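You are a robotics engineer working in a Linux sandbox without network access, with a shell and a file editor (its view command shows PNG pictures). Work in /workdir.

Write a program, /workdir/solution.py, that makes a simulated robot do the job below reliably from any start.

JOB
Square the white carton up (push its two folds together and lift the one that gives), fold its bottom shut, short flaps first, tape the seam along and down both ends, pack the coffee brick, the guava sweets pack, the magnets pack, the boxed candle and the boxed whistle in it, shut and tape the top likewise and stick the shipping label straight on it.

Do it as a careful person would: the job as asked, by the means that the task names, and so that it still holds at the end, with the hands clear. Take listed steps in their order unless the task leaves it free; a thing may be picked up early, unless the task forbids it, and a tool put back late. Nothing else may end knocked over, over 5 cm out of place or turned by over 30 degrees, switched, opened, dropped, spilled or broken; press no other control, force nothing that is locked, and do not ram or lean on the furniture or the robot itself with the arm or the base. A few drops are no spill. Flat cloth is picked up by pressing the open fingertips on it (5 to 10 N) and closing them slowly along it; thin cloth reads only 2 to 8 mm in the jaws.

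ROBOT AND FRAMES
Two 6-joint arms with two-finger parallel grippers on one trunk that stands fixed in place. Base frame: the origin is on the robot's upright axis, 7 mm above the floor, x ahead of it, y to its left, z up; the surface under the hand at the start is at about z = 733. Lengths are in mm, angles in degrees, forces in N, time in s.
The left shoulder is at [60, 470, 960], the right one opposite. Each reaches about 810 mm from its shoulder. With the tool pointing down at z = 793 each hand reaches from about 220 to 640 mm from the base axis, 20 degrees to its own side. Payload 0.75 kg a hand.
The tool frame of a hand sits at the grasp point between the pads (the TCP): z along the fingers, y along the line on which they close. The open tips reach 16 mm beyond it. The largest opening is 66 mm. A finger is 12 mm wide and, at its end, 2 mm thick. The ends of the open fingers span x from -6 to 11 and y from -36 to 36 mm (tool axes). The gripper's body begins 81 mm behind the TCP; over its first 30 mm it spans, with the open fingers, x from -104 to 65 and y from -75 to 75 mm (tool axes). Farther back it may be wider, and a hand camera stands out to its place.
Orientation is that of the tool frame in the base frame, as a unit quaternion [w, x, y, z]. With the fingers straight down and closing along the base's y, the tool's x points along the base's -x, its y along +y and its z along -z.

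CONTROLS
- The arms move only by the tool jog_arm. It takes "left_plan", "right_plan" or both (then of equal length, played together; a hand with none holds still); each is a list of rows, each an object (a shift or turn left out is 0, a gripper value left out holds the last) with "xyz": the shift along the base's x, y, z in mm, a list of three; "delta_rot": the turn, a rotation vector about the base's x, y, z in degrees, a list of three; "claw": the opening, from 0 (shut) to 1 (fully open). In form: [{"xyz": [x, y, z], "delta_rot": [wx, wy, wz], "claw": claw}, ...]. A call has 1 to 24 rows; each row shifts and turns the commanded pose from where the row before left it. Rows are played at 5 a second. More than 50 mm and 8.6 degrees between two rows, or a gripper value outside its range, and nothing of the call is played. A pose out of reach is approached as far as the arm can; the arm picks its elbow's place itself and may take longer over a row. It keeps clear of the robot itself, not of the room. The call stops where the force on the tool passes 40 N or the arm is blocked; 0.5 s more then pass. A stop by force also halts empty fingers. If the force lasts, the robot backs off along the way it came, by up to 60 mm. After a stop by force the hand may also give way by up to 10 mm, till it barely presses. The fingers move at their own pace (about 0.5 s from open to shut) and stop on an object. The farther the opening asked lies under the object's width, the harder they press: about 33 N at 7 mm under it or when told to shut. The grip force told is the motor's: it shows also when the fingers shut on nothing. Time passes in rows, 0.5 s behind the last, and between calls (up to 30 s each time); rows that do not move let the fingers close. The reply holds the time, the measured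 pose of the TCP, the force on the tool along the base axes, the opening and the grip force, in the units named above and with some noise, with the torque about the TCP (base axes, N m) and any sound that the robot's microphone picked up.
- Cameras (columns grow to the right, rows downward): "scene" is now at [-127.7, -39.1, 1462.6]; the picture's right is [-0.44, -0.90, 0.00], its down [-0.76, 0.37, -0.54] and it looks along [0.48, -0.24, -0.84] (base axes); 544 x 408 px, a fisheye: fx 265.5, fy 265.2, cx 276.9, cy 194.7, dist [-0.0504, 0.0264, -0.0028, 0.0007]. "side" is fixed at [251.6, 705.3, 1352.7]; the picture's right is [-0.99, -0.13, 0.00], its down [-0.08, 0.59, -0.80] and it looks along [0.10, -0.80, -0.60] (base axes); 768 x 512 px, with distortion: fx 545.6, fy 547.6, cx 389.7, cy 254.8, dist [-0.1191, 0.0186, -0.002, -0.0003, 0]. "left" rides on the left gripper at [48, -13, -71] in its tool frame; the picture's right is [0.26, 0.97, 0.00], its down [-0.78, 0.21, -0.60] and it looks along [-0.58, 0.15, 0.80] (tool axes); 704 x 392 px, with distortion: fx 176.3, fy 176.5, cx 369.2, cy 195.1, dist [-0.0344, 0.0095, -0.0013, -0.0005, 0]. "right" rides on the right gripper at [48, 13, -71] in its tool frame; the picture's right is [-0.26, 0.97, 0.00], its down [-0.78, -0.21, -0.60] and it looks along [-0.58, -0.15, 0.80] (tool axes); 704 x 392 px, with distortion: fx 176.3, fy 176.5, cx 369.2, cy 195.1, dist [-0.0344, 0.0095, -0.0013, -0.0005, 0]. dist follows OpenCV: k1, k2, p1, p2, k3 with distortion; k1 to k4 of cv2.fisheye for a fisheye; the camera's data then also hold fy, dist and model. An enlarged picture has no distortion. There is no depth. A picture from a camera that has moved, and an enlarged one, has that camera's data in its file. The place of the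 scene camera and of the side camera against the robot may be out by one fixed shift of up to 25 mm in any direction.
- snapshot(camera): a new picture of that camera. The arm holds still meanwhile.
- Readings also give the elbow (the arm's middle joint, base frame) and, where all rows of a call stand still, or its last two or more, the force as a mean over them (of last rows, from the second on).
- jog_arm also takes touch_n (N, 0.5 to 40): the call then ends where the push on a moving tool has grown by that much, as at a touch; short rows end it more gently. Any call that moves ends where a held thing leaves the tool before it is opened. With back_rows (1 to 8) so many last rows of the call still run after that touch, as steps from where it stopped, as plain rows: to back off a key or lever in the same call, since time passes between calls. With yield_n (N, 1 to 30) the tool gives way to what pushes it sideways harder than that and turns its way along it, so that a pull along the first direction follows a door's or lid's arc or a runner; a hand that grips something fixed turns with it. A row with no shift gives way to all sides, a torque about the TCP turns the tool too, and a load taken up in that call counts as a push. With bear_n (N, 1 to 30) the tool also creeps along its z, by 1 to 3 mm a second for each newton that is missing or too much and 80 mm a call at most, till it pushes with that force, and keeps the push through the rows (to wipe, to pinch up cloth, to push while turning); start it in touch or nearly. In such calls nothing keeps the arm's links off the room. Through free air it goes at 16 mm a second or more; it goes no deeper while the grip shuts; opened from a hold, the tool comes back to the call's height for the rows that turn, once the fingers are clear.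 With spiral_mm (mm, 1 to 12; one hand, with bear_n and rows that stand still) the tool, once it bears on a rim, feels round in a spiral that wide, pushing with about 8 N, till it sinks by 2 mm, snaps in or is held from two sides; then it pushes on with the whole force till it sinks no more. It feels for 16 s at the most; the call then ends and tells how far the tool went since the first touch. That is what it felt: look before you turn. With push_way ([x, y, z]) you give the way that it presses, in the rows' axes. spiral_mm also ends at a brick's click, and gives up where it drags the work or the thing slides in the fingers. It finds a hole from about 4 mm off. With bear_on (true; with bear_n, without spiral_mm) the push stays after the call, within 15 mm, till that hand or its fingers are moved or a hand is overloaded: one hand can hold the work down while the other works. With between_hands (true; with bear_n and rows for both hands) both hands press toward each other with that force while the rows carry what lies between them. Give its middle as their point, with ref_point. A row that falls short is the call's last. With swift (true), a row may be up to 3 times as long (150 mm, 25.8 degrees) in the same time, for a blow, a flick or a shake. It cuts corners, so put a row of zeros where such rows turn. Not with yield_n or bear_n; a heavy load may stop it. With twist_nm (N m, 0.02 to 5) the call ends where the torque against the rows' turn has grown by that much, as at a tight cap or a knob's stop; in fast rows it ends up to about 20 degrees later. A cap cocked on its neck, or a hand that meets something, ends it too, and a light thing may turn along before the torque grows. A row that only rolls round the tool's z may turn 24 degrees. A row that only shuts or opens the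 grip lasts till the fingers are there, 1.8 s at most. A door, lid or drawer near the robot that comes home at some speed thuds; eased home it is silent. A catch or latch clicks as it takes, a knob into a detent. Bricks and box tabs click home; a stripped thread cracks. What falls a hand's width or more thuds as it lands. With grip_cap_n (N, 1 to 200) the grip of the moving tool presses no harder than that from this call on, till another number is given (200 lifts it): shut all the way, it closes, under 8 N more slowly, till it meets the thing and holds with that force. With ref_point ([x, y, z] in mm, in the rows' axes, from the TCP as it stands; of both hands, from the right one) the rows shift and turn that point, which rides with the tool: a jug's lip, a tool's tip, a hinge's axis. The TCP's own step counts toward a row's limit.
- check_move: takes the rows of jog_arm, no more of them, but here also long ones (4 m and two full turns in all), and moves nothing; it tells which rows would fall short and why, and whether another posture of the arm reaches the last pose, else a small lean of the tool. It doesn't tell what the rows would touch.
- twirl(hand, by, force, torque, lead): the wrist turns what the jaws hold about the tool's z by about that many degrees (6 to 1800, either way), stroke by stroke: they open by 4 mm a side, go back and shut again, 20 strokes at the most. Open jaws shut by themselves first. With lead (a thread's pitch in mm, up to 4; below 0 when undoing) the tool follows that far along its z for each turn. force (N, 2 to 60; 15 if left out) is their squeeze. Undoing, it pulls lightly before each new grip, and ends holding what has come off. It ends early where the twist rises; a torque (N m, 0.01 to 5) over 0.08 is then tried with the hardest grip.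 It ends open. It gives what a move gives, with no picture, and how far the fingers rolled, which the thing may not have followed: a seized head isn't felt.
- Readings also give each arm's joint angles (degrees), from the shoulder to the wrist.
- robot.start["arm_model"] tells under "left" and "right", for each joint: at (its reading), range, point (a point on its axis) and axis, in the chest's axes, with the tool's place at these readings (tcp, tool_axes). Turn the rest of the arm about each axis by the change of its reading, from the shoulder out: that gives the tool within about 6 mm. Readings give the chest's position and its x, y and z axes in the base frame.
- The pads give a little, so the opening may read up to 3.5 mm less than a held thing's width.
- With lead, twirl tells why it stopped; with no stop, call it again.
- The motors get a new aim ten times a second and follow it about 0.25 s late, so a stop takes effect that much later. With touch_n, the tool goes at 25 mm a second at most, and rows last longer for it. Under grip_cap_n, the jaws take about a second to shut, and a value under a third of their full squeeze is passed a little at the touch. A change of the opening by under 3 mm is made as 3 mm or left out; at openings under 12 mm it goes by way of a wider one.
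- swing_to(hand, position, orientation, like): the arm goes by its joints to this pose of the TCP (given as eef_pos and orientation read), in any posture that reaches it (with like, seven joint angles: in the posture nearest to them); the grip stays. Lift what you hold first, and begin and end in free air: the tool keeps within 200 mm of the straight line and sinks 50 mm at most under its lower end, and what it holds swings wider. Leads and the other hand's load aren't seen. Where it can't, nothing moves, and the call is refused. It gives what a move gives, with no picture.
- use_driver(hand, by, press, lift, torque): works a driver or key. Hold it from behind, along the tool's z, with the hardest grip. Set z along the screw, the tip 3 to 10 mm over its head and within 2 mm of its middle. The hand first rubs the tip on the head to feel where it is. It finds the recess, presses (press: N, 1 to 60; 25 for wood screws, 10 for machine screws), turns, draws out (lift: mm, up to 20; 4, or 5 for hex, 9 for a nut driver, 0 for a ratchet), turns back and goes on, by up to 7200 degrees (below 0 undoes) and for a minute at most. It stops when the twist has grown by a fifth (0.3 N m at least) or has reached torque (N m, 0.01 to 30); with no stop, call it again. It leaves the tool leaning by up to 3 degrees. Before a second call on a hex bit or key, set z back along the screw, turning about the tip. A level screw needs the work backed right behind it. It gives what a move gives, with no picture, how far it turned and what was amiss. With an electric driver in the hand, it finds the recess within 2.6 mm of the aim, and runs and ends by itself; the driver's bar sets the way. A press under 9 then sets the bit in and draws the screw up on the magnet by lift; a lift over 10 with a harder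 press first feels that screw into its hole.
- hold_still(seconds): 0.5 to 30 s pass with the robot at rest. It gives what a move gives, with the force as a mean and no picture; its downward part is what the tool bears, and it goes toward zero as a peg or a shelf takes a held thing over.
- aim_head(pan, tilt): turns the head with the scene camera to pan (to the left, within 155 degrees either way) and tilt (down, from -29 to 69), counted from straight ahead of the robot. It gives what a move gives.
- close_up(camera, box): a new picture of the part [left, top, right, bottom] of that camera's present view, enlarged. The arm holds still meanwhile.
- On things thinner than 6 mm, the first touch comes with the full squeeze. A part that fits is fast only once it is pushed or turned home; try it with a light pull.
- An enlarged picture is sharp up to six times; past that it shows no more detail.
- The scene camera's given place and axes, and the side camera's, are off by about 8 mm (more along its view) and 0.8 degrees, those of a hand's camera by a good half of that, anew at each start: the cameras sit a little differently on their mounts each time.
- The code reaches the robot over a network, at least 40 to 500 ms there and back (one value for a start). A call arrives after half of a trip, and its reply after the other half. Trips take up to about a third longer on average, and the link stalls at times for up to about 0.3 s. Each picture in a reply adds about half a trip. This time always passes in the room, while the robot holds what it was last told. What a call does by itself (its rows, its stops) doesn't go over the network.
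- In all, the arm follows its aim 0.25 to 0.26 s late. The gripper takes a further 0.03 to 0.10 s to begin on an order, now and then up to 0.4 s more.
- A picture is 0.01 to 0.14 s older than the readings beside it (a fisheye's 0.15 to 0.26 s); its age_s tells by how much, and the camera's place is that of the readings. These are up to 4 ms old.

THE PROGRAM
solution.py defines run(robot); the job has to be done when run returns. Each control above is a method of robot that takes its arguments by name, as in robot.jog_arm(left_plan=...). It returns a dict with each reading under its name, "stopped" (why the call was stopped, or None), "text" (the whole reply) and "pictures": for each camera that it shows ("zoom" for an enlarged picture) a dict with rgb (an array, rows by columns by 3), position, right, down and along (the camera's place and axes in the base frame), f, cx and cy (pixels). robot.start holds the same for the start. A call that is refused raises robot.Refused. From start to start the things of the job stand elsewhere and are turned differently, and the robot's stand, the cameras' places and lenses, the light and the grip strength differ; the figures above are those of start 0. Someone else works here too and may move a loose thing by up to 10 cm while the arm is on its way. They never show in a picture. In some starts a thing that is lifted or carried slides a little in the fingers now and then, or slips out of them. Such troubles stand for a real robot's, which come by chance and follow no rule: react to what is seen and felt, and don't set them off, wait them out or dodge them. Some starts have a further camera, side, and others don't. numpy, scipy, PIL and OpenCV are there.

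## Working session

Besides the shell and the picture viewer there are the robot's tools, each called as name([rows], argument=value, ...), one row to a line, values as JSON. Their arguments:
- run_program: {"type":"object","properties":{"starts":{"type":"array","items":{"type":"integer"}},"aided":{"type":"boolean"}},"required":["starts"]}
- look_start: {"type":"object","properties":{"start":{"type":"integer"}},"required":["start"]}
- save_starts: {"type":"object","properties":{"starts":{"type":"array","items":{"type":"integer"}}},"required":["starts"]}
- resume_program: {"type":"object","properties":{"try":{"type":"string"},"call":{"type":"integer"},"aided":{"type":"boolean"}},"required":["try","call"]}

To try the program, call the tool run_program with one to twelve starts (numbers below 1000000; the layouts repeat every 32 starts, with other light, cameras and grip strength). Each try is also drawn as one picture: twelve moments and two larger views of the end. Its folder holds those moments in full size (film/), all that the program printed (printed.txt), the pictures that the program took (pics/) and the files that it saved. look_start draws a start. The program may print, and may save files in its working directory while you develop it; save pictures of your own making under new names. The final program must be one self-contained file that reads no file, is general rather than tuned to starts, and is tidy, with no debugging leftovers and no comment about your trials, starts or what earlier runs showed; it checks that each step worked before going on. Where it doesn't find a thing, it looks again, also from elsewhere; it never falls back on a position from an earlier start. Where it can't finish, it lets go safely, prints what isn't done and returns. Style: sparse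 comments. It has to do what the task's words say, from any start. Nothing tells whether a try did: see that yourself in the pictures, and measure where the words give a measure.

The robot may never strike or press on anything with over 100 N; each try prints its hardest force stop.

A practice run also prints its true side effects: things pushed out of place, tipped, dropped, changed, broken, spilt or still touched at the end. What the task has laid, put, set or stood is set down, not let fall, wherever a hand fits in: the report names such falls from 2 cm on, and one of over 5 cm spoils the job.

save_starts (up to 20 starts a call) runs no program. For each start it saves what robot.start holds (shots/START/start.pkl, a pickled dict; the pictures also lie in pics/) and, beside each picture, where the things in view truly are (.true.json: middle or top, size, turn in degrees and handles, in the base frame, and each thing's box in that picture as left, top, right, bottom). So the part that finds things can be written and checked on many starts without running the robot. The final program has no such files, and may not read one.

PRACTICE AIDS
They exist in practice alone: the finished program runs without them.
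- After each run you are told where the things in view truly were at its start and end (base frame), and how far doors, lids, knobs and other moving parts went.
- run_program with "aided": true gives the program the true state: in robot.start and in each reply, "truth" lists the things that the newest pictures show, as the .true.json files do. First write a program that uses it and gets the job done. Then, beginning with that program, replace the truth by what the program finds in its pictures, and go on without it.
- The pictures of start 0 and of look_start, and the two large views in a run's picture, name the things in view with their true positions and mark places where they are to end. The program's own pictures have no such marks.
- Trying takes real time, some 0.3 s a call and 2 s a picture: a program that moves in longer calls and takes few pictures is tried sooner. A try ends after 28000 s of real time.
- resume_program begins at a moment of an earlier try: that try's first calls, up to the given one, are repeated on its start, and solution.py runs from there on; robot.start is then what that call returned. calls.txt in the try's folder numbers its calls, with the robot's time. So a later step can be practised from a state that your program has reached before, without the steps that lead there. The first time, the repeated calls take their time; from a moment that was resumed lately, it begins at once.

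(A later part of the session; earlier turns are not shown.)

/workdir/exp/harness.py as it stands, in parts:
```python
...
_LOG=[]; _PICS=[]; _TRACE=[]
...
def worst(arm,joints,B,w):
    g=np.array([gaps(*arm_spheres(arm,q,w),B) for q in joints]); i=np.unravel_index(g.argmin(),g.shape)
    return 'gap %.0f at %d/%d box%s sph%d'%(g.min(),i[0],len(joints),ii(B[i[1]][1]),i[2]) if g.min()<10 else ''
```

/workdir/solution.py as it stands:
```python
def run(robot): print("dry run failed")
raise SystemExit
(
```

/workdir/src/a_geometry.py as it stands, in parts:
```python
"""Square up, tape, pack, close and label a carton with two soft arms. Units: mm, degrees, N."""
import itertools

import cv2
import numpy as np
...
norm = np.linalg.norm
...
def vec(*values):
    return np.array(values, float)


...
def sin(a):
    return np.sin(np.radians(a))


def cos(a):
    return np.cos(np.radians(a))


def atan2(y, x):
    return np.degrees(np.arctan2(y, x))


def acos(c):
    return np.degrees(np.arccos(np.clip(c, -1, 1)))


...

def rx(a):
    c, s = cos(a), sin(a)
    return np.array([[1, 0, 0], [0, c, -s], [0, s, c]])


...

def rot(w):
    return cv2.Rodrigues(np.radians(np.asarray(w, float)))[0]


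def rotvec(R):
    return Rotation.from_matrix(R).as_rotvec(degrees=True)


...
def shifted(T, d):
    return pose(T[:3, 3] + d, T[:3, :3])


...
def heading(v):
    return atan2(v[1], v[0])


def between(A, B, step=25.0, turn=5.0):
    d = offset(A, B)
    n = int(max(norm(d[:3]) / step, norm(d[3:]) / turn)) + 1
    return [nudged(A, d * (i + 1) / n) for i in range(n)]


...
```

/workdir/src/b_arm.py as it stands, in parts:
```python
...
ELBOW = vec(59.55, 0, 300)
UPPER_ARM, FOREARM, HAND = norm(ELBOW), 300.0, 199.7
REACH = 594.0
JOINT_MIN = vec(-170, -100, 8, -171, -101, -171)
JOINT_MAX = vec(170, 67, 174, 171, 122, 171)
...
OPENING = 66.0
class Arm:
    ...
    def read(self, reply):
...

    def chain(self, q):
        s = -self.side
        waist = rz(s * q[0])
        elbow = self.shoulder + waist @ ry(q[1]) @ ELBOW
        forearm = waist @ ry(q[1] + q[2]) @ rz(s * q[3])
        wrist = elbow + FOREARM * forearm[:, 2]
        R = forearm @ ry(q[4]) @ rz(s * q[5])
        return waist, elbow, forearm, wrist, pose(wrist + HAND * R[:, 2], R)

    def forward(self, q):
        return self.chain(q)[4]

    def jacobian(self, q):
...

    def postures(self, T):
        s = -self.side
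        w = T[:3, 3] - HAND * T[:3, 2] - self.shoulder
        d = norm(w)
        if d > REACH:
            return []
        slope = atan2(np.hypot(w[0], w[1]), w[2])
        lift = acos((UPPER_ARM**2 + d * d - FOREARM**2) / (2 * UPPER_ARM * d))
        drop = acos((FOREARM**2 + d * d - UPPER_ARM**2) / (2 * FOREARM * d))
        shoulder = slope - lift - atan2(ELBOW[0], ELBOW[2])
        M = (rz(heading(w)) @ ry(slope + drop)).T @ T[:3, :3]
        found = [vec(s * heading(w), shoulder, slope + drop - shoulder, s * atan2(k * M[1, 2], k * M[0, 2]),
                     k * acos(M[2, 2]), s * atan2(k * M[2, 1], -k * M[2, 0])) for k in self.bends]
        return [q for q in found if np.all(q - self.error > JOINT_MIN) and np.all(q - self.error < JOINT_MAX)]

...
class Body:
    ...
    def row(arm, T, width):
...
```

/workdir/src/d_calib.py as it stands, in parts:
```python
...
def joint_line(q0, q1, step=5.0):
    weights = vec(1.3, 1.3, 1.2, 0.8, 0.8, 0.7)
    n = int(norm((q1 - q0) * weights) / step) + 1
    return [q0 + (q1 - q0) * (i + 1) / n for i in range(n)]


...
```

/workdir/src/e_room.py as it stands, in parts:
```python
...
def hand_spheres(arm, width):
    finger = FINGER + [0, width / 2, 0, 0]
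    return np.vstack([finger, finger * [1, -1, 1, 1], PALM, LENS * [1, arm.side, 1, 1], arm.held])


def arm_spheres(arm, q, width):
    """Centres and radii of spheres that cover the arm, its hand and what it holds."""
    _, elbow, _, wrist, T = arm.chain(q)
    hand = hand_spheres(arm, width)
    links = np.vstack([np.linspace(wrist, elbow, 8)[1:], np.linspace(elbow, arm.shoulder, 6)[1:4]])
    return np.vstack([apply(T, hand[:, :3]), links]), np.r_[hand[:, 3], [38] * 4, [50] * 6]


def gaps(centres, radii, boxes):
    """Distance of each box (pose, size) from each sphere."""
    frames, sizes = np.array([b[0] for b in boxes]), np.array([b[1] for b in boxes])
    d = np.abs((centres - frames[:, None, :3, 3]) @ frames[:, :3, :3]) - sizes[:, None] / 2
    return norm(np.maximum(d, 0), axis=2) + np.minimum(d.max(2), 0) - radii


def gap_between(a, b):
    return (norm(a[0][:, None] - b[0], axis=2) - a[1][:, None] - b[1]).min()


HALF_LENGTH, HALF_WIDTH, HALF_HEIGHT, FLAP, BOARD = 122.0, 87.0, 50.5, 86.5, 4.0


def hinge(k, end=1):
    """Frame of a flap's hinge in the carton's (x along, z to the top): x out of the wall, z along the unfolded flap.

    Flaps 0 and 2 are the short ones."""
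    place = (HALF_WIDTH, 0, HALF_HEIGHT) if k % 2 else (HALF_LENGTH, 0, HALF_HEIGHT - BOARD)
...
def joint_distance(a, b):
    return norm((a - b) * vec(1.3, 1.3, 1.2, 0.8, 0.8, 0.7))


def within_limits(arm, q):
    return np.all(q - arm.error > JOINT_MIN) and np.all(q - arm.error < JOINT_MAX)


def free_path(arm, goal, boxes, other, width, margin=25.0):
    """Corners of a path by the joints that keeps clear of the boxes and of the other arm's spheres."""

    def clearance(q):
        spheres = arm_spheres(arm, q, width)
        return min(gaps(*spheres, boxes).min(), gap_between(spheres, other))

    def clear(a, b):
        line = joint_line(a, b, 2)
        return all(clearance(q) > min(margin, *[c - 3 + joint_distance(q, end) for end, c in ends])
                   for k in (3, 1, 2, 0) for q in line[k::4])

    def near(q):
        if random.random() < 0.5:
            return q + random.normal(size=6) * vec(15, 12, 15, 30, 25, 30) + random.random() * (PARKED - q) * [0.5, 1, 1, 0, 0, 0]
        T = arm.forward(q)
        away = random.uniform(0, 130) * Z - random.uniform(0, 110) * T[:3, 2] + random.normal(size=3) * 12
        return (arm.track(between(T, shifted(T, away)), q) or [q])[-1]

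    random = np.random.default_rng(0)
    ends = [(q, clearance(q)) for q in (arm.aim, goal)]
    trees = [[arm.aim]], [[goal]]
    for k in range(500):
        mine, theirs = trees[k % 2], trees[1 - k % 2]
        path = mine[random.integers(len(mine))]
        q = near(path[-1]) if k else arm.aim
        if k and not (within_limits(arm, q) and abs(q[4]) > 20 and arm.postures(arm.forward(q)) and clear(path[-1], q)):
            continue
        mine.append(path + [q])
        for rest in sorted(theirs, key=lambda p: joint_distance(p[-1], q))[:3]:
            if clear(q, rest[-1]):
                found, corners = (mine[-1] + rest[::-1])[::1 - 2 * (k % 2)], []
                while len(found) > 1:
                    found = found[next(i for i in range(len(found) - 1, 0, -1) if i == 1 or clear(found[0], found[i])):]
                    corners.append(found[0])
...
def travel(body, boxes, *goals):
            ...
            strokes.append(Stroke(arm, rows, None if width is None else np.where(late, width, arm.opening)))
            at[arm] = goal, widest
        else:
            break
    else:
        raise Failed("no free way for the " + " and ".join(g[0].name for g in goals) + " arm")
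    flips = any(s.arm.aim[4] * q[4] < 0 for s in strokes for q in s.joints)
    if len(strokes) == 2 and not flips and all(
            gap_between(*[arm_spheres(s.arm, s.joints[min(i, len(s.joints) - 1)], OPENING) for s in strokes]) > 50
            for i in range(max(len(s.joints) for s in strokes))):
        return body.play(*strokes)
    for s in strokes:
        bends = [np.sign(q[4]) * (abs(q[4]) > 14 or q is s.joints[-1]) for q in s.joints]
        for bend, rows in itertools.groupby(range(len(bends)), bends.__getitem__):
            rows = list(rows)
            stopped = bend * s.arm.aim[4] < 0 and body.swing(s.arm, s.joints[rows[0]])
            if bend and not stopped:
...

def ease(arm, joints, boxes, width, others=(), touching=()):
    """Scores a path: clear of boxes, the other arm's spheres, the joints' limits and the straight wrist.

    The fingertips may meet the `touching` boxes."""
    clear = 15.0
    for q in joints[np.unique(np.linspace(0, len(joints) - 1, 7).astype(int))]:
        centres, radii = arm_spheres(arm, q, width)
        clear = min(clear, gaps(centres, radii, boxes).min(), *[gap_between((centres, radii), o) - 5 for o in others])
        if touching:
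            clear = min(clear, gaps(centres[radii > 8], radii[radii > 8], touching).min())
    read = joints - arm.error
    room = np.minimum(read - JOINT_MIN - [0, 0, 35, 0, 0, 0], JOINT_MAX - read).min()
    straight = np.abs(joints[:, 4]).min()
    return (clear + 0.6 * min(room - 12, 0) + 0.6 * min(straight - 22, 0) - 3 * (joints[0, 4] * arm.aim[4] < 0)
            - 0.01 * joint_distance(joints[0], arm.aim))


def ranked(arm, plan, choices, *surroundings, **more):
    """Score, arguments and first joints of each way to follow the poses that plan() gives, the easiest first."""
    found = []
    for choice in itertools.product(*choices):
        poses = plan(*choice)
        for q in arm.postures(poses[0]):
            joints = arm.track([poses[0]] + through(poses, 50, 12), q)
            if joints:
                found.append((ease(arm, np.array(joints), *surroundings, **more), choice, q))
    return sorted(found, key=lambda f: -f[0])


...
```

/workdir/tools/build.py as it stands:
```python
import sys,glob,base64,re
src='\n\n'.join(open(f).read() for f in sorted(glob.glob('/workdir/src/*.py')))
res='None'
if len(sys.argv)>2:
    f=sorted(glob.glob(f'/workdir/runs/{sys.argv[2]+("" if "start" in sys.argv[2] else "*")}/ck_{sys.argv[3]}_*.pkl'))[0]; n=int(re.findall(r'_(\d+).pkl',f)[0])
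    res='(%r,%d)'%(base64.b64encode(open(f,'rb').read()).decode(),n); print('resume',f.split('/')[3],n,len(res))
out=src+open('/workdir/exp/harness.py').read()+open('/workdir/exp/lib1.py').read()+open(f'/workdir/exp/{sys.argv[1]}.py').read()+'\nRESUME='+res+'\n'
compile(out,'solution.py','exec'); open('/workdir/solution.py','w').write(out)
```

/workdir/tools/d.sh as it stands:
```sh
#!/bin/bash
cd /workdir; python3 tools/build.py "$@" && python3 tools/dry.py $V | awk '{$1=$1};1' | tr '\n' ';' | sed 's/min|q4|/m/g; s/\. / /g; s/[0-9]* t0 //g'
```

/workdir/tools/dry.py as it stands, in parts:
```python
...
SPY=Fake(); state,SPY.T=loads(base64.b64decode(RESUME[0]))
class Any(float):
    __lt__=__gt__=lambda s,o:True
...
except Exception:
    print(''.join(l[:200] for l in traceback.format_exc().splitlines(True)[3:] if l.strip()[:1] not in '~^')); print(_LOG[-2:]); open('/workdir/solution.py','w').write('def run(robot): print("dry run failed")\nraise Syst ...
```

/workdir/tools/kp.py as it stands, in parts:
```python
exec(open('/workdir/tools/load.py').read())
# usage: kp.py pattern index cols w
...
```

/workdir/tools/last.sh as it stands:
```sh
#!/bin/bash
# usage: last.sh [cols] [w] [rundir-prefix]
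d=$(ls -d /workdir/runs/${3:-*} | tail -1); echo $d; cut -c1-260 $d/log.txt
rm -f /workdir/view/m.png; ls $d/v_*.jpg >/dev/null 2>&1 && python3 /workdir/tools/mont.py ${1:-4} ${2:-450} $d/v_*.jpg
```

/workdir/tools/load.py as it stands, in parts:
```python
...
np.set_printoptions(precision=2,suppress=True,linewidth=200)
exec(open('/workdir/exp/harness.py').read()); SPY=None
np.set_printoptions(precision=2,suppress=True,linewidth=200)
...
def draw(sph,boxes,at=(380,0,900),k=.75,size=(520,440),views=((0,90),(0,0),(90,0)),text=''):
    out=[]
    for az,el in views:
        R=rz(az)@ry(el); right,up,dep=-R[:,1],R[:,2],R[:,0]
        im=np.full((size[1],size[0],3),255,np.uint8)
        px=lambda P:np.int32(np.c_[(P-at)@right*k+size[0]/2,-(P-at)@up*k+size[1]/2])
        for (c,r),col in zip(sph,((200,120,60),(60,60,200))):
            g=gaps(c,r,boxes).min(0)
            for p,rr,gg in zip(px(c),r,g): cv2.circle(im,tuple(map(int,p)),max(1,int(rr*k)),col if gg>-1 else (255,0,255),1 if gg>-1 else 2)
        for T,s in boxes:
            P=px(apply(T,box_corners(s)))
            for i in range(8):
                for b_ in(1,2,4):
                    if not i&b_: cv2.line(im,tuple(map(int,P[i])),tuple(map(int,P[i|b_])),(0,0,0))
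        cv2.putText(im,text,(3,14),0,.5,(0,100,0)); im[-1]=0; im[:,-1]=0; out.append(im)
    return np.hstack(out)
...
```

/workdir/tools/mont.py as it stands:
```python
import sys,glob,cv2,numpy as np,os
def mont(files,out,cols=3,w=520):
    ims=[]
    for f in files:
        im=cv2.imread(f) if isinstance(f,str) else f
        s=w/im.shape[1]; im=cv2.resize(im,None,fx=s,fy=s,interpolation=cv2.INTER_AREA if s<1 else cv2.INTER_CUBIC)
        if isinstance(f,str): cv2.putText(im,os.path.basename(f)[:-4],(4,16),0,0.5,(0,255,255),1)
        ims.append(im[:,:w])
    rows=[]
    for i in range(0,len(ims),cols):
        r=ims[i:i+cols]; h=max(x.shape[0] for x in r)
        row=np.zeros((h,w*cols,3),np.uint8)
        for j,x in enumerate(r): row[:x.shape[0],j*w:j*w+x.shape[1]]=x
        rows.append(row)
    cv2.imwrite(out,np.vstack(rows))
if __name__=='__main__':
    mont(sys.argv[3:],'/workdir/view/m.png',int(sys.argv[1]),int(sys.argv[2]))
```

```bash
cd /workdir && python3 - <<'E'
p='/workdir/src/a_geometry.py'; s=open(p).read()
a=s.index('def rx(a)'); b=s.index('def rot(w)')
s=s[:a]+'''def turning(i, j, a):
    """Turns axis i toward axis j, by one angle or by each of an array."""
    R = np.zeros(np.shape(a) + (3, 3))
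    R[..., i, i] = R[..., j, j] = cos(a)
    R[..., j, i] = sin(a)
    R[..., i, j] = -R[..., j, i]
    R[..., 3 - i - j, 3 - i - j] = 1
    return R


rx, ry, rz = partial(turning, 1, 2), partial(turning, 2, 0), partial(turning, 0, 1)


'''+s[b:]
s=s.replace("import itertools\n","import itertools\nfrom functools import partial\n")
s=s.replace("""    return Rotation.from_matrix(R).as_rotvec(degrees=True)""","""    return np.degrees(cv2.Rodrigues(np.ascontiguousarray(R))[0][:, 0])""")
open(p,'w').write(s)
p='/workdir/src/b_arm.py'; s=open(p).read()
a=s.index('    def chain'); b=s.index('    def forward')
s=s[:a]+'''    def chain(self, q):
        s, q = -self.side, np.transpose(q)
        waist = rz(s * q[0])
        elbow = self.shoulder + waist @ ry(q[1]) @ ELBOW
        forearm = waist @ ry(q[1] + q[2]) @ rz(s * q[3])
        wrist = elbow + FOREARM * forearm[..., 2]
        T = np.zeros(q.shape[1:] + (4, 4)) + np.eye(4)
        T[..., :3, :3] = forearm @ ry(q[4]) @ rz(s * q[5])
        T[..., :3, 3] = wrist + HAND * T[..., :3, 2]
        return waist, elbow, forearm, wrist, T

'''+s[b:]
a=s.index('    def postures'); b=s.index('    def sag')
s=s[:a]+'''    def joints(self, poses, bend):
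        """Joints for poses with the wrist bent one way, or None if one is out of reach."""
        s, T = -self.side, np.array(poses)
        w = T[:, :3, 3] - HAND * T[:, :3, 2] - self.shoulder
        d = norm(w, axis=1)
        if d.max() > REACH:
            return None
        slope = acos(w[:, 2] / d)
        lift = acos((UPPER_ARM**2 + d * d - FOREARM**2) / (2 * UPPER_ARM * d))
        drop = acos((FOREARM**2 + d * d - UPPER_ARM**2) / (2 * FOREARM * d))
        shoulder = slope - lift - atan2(ELBOW[0], ELBOW[2])
        M = np.moveaxis(ry(-slope - drop) @ rz(-heading(w.T)) @ T[:, :3, :3], 0, 2)
        q = np.stack([s * heading(w.T), shoulder, slope + drop - shoulder, s * atan2(bend * M[1, 2], bend * M[0, 2]),
                      bend * acos(M[2, 2]), s * atan2(bend * M[2, 1], -bend * M[2, 0])], 1)
        return q if self.allows(q) else None

    def allows(self, q):
        return np.all((q - self.error > JOINT_MIN) & (q - self.error < JOINT_MAX))

    def postures(self, T):
        return [q[0] for q in (self.joints([T], bend) for bend in self.bends) if q is not None]

    def track(self, poses, q=None):
        """Joints along a path of poses, or None where the arm cannot follow it."""
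        q = self.aim if q is None else q
        path = self.joints(poses, np.sign(q[4]))
        if path is None or np.abs(np.diff(path, axis=0, prepend=[q])).max() > 40 or np.abs(path[:, 4]).min() < 6:
            return None
        return path

'''+s[b:]
s=s.replace("JOINT_MIN = vec(-170, -100, 8,","JOINT_MIN = vec(-170, -100, 28,")
open(p,'w').write(s)
p='/workdir/src/e_room.py'; s=open(p).read()
a=s.index('def arm_spheres'); b=s.index('HALF_LENGTH, HALF')
s=s[:a]+'''def arm_spheres(arm, q, width):
    """Centres and radii of spheres that cover the arm, its hand and what it holds, for each row of joints."""
    _, elbow, _, wrist, T = arm.chain(np.atleast_2d(q))
    hand = hand_spheres(arm, width)
    links = np.r_[np.linspace(wrist, elbow, 8)[1:], np.linspace(elbow, arm.shoulder, 6)[1:4]].swapaxes(0, 1)
    centres = hand[:, :3] @ T[:, :3, :3].swapaxes(1, 2) + T[:, None, :3, 3]
    return np.hstack([centres, links]), np.r_[hand[:, 3], [38] * 4, [50] * 6]


def gaps(centres, radii, boxes):
    """Distance of each sphere from the nearest box (pose, size), as far as it matters."""
    points, least = centres.reshape(-1, 3), np.full(centres.size // 3, 110.0)
    for T, size in boxes:
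        near = ((points - T[:3, 3]) ** 2) @ np.ones(3) < (norm(size) / 2 + 110) ** 2
        d = np.abs(T[:3, :3].T @ (points[near] - T[:3, 3]).T) - size[:, None] / 2
        least[near] = np.minimum(least[near], norm(np.maximum(d, 0), axis=0) + np.minimum(d.max(0), 0))
    return least.reshape(centres.shape[:-1]) - radii


def gap_between(a, b):
    """The least distance of two sets of spheres, row by row."""
    squares = (a[0] ** 2).sum(2)[:, :, None] + (b[0] ** 2).sum(2)[:, None] - 2 * a[0] @ b[0].swapaxes(1, 2)
    return (np.sqrt(np.abs(squares)) - a[1][:, None] - b[1]).min((1, 2))


'''+s[b:]
a=s.index('def within_limits'); b=s.index('    def near(q)')
s=s[:a]+'''def free_path(arm, goal, boxes, other, width, margin=25.0):
    """Corners of a path by the joints that keeps clear of the boxes and of the other arm's spheres."""

    def clearance(q):
        spheres = arm_spheres(arm, q, width)
        return np.minimum(gaps(*spheres, boxes).min(1), gap_between(spheres, other))

    def clear(a, b):
        line = np.array(joint_line(a, b, 2))
        needed = np.minimum(margin, np.min([c - 3 + joint_distance(line, end) for end, c in ends], 0))
        return all(np.all(clearance(line[::k]) > needed[::k]) for k in (8, 1))

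'''+s[b:]
s=s.replace("return norm((a - b) * vec(1.3, 1.3, 1.2, 0.8, 0.8, 0.7))","return norm((a - b) * vec(1.3, 1.3, 1.2, 0.8, 0.8, 0.7), axis=-1)")
s=s.replace("        return (arm.track(between(T, shifted(T, away)), q) or [q])[-1]","        path = arm.track(between(T, shifted(T, away)), q)\n        return q if path is None else path[-1]")
s=s.replace("within_limits(arm, q) and abs(q[4]) > 20 and arm.postures(arm.forward(q)) and","arm.allows(q) and abs(q[4]) > 20 and")
s=s.replace("gap_between(*[arm_spheres(s.arm, s.joints[min(i, len(s.joints) - 1)], OPENING) for s in strokes]) > 50","gap_between(*[arm_spheres(s.arm, s.joints[min(i, len(s.joints) - 1)], OPENING) for s in strokes])[0] > 50")
a=s.index('    clear = 15.0'); b=s.index('    read = joints')
s=s[:a]+'''    centres, radii = arm_spheres(arm, joints[np.unique(np.linspace(0, len(joints) - 1, 9).astype(int))], width)
    clear = min(15, gaps(centres, radii, boxes).min(), gaps(centres[:, radii > 8], radii[radii > 8], touching).min(),
                *[gap_between((centres, radii), other).min() - 5 for other in others])
'''+s[b:]
s=s.replace("[0, 0, 35, 0, 0, 0]","[0, 0, 5, 0, 0, 0]").replace("            if joints:\n","            if joints is not None:\n").replace("ease(arm, np.array(joints),","ease(arm, joints,")
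open(p,'w').write(s)
p='/workdir/exp/harness.py'; s=open(p).read()
s=s.replace("g=np.array([gaps(*arm_spheres(arm,q,w),B) for q in joints]); i=","g=np.stack([gaps(*arm_spheres(arm,joints,w),[x]) for x in B],1); i=")
open(p,'w').write(s)
p='/workdir/tools/load.py'; s=open(p).read()
s=s.replace("g=gaps(c,r,boxes).min(0)","c=c.reshape(-1,3); r=np.resize(r,len(c)); g=gaps(c,r,boxes)")
open(p,'w').write(s)
p='/workdir/tools/dry.py'; s=open(p).read()
s=s.replace("print(_LOG[-2:])","print(*[l for l in _LOG[:-1] if 'easiest' in l or 'plan' in l],_LOG[-1:],sep='\\n')")
open(p,'w').write(s)
E
sed -i "s/s\/\[0-9\]\* t0 \/\/g'/s\/[0-9]* t0 \/\/g; s\/np.float64\/\/g; s\/\\\\(\\\\.[0-9]\\\\)[0-9]*\/\\\\1\/g'/" tools/d.sh; cat tools/d.sh; time tools/d.sh e36 077_start22 back
```

```text
#!/bin/bash
cd /workdir; python3 tools/build.py "$@" && python3 tools/dry.py $V | awk '{$1=$1};1' | tr '\n' ';' | sed 's/min|q4|/m/g; s/\. / /g; s/[0-9]* t0 //g; s/np.float64//g; s/\(\.[0-9]\)[0-9]*/\1/g'
resume 077_start22 224 28224
File "solution.py", line 1405, in main;job.fly((L,PARKED,66),(R,PARKED,66)); job.see_carton(); shot(b,'p','side',job.carton[:3,3],400); checkpoint('packed',(b,job));File "solution.py", line 833, in fly;travel(self.body, self.room(*without), *goals);File "solution.py", line 738, in travel;raise Failed("no free way for the " + " and ".join(g[0].name for g in goals) + " arm");Failed: no free way for the left and right arm;;easiest left (225,) 13.3 (44 34 126 152 68 54);easiest right (285,) 12.0 (3 57 73 77 104 153);easiest left (210,) 6.6 (23 35 143 127 86 -58) gap 7 at 16/17 box(100 55 36) sph43;easiest right (225,) 14.5 (19 39 116 100 80 -21);plan coffee brick left (20, (13.8), (5.9)) (0, 19) (41 6 129 29 38 97) (61 41 48 -24 104 -19);easiest the coffee brick is not in the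 fingers;plan guava sweets pack left (20, (14.0), (-0.1)) (180, 19) (30 28 95 -3 78 -8) (60 34 59 -11 61 160);easiest no free way for the left arm;plan boxed candle left (10, (14.1), (3.7)) (0, 19) (17 37 76 11 66 95) (53 40 48 13 109 -26);easiest no free way for the left arm;easiest no hand can take the boxed whistle to the carton;plan magnets pack left (20, (-5.4), (5.6)) (180, 19) (34 24 101 17 39 137) (61 43 44 -25 106 -20);['easiest no free way for the left arm'];
real	0m12.079s
user	0m11.472s
sys	0m0.175s
```

```bash
cd /workdir && sed -i 's/class Any(float)/class Any(np.float64)/' tools/dry.py; time tools/d.sh e36 077_start22 back
```

```text
resume 077_start22 224 28224
dry ok;62;calls;easiest left (225,) 13.3 (44 34 126 152 68 54);easiest right (285,) 12.0 (3 57 73 77 104 153);easiest left (210,) 6.6 (23 35 143 127 86 -58) gap 7 at 16/17 box(100 55 36) sph43;easiest right (225,) 14.5 (19 39 116 100 80 -21);plan coffee brick left (20, (13.8), (5.9)) (0, 19) (41 6 129 29 38 97) (61 41 48 -24 104 -19);plan guava sweets pack left (20, (14.2), (-0.2)) (180, 19) (30 28 95 -3 78 -8) (60 34 59 -11 61 160);plan boxed candle left (0, (14.3), (-3.0)) (0, 16) (20 38 73 0 68 103) (52 30 64 14 93 -28);easiest no hand can take the boxed whistle to the carton;plan magnets pack left (20, (-6.1), (6.7)) (180, 19) (34 24 101 17 39 137) (61 43 44 -25 106 -20);
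real	0m2.215s
user	0m1.685s
sys	0m0.113s
```

```bash
cd /workdir && ls && wc -l src/*.py exp/harness.py exp/lib1.py exp/e36.py && cat exp/e36.py
```

```text
exp
pics
runs
shots
solution.py
src
start0
tools
view
  121 src/a_geometry.py
  261 src/b_arm.py
   68 src/c_camera.py
  148 src/d_calib.py
  193 src/e_room.py
   32 src/m_job.py
   52 src/o_carry.py
  165 src/r_tape.py
   82 src/s_pack.py
  131 exp/harness.py
  129 exp/lib1.py
    7 exp/e36.py
 1389 total
def main(robot,st):
    b,job=st[:2]; L,R=b.arms
    turn_over(job,(355,15,100)); report(b,'set'); job.fly((L,PARKED,66),(R,PARKED,66)); job.see_carton(); checkpoint('flip',(b,job))
    for n in SLOTS:
        try: pack(job,n)
        except Failed as e: log('easiest',e)
    job.fly((L,PARKED,66),(R,PARKED,66)); job.see_carton(); shot(b,'p','side',job.carton[:3,3],400); checkpoint('packed',(b,job))
```

resume_program(try="077_start22", call=224, aided=true)

```text
start 22: the program ran to its end; ended at 744 s after 97 calls; force stops 0; side effects: none; picture: runs/078_start22/film.png
truly, at the start (base frame, mm): white carton middle [428.0, -30.0, 738.0], turned -93.0 degrees; coffee brick middle [273.0, 204.0, 754.0], turned -102.0 degrees; white carton inside top [383.0, -27.0, 824.0], turned -93.0 degrees; guava sweets pack middle [392.0, 288.0, 751.0], turned 140.0 degrees; magnets pack middle [436.0, 171.0, 748.0], turned 114.0 degrees; boxed candle middle [539.0, 291.0, 755.0], turned -97.0 degrees; boxed whistle middle [613.0, 75.0, 753.0], turned -148.0 degrees; shipping label middle [666.0, -241.0, 811.0], turned -82.0 degrees; white carton back wall middle [420.0, -199.0, 747.0], turned to 178.0 degrees (shut 90.0, open 0.0); white carton back bottom flap middle [326.0, -195.0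, 747.0], turned to 0.0 degrees (shut 90.0, open 0.0); white carton back top flap middle [514.0, -204.0, 747.0], turned to 0.0 degrees (shut 90.0, open 0.0); white carton front bottom flap middle [334.0, -25.0, 738.0], turned to 0.0 degrees (shut 90.0, open 0.0); white carton left wall middle [430.0, 6.0, 744.0], turned to 2.0 degrees (shut 90.0, open 0.0); white carton left bottom flap middle [340.0, 10.0, 744.0], turned to 0.0 degrees (shut 90.0, open 0.0); white carton front top flap middle [522.0, -34.0, 738.0], turned to 0.0 degrees (shut 90.0, open 0.0); white carton left top flap middle [519.0, 1.0, 744.0], turned to 0.0 degrees (shut 90.0, open 0.0)
truly, at the end (base frame, mm): white carton middle [418.0, 12.0, 788.0], turned -86.0 degrees; coffee brick middle [367.0, 59.0, 761.0], turned 95.0 degrees; white carton inside top [331.0, 6.0, 744.0], turned -86.0 degrees; guava sweets pack middle [366.0, -62.0, 758.0], turned -85.0 degrees; magnets pack middle [359.0, 44.0, 791.0], turned -84.0 degrees; boxed candle middle [290.0, 46.0, 762.0], turned 95.0 degrees; boxed whistle middle [623.0, 80.0, 753.0], turned -139.0 degrees; shipping label middle [666.0, -241.0, 811.0], turned -82.0 degrees; white carton left top flap middle [322.0, 123.0, 878.0], turned to 1.3 degrees (shut 90.0, open 0.0); red tape gun middle [526.0, -458.0, 765.0], turned 7.0 degrees; white carton right top flap middle [341.0, -119.0, 878.0], turned to -0.0 degrees (shut 90.0, open 0.0)
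truly, parts that move: white carton back wall turns from 90 (shut) to 0 (open) degrees: 178 at the start, 92.3 to 178 on the way, 92.3 at the end; white carton back bottom flap turns from 90 (shut) to 0 (open) degrees: 0 at the start, 0 to 90.3 on the way, 90.1 at the end; white carton back top flap turns from 90 (shut) to 0 (open) degrees: 0 at the start, 0 to 1.3 on the way, 0.1 at the end; white carton front bottom flap turns from 90 (shut) to 0 (open) degrees: 0 at the start, 0 to 90.3 on the way, 90.1 at the end; white carton left wall turns from 90 (shut) to 0 (open) degrees: 2 at the start, 2 to 87.7 on the way, 87.7 at the end; white carton left bottom flap turns from 90 (shut) to 0 (open) degrees: 0 at the start, 0 to 90 on the way, 89.8 at the end; white carton front top flap turns from 90 (shut) to 0 (open) degrees: 0 at the start, -0.3 to 1 on the way, 1 at the end; white carton left top flap turns from 90 (shut) to 0 (open) degrees: 0 at the start, -0.9 to 2.5 on the way, 1.3 at the end
```

```bash
cd /workdir && tools/last.sh | tail -70
```

```text
/workdir/runs/078_start22
224 t506 easiest left (225,) 13.35 (44 34 126 152 68 54) 
224 t506 easiest right (285,) 12.02 (3 57 73 77 104 153) 
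234 t530 carton off (0 -2 -2 0 0 -2)
234 t530 carton (325 8 824) h98 W88 B[90 90 90? 90] T[0 0 0? 0?]
234 t530 easiest left (210,) 6.62 (22 35 140 123 85 -56) gap 7 at 16/17 box(100 55 36) sph43
234 t530 easiest right (225,) 14.54 (19 39 120 103 80 -24) 
242 t553 set W88 B[90 90 90? 90] T[1 1 0? 1?] (328 6 788) h96 z(0 0 90) e (-7 -1 -2) (0 1 -1) F (3 -2 3) (5 2 -5)
245 t562 carton off (-28 -9 -1 0 0 -4)
245 t562 carton (328 6 788) h96 W88? B[90? 90? 90? 90?] T[1 1 1? 1?]
246 t564 CHECKPOINT flip real 62
246 t564 plan coffee brick left (20, np.float64(13.845117089533696), np.float64(4.298943527608992)) (0, 19) (41 6 129 29 38 97) (64 39 52 -24 102 -19)
253 t577 picked coffee brick 54.70 [ 1.1  0.6 -2.7 -0.2 -0.1  0.2]
259 t596 coffee brick  in K (55 -32 -14) want (57 -30 -18) yaw -0.37 tilt 18 e (-1 3 0 0 0 0) 54.70 carton (0 0 0)
261 t601 coffee brick  in K (54 -37 -27) want (57 -30 -18) yaw 1.63 tilt 0 e (-1 0 -1 0 0 -1) 62.80 carton (0 0 0)
261 t601 plan guava sweets pack left (20, np.float64(14.26369946781285), np.float64(-1.637471623718166)) (180, 19) (30 28 95 -3 78 -8) (63 33 63 -11 60 159)
271 t618 picked guava sweets pack 49.50 [ 1.3 -1.1  1.1 -0.1 -0.3  0. ]
278 t638 guava sweets pack  in K (-68 -28 -23) want (-55 -31 -21) yaw -0.37 tilt 18 e (-3 2 -4 1 0 0) 49.50 carton (0 -1 0)
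280 t644 guava sweets pack  in K (-68 -30 -30) want (-55 -31 -21) yaw 0.63 tilt 0 e (-1 -3 -3 0 0 -1) 58.40 carton (0 -1 0)
280 t644 plan boxed candle left (0, np.float64(14.298937786550649), np.float64(-4.661586722556155)) (0, 16) (20 38 73 0 68 103) (55 29 67 14 92 -29)
290 t662 picked boxed candle 40.20 [ 0.4 -1.4 -0.3  0.2  0.1 -0.5]
296 t681 boxed candle  in K (47 31 -16) want (55 34 -20) yaw 1.63 tilt 17 e (-1 3 0 0 0 0) 40.00 carton (0 0 0)
298 t686 boxed candle  in K (46 35 -26) want (55 34 -20) yaw -0.37 tilt 0 e (-1 -1 1 0 0 0) 48.10 carton (2 -1 -1)
298 t686 easiest no hand can take the boxed whistle to the carton
298 t686 plan magnets pack left (20, np.float64(3.233171580525015), np.float64(5.444450180469458)) (180, 19) (34 24 101 17 39 137) (64 41 49 -24 103 -19)
310 t713 picked magnets pack 48.80 [ 1.7 -1.7  0.7 -0.  -0.1  0.2]
315 t731 magnets pack  in K (34 -35 15) want (50 -32 12) yaw -1.37 tilt 18 e (0 0 2 0 0 0) 48.80 carton (4 -4 -2)
317 t736 magnets pack  in K (34 -36 3) want (50 -32 12) yaw -0.37 tilt 0 e (-1 -1 -2 0 0 -1) 57.70 carton (4 -4 -2)
319 t742 carton off (4 -3 0 0 0 -2)
319 t742 carton (332 3 788) h94 W88? B[90? 90? 90? 90?] T[1 0 1? 0?]
321 t744 CHECKPOINT packed real 243
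321 t744 END real 243
```

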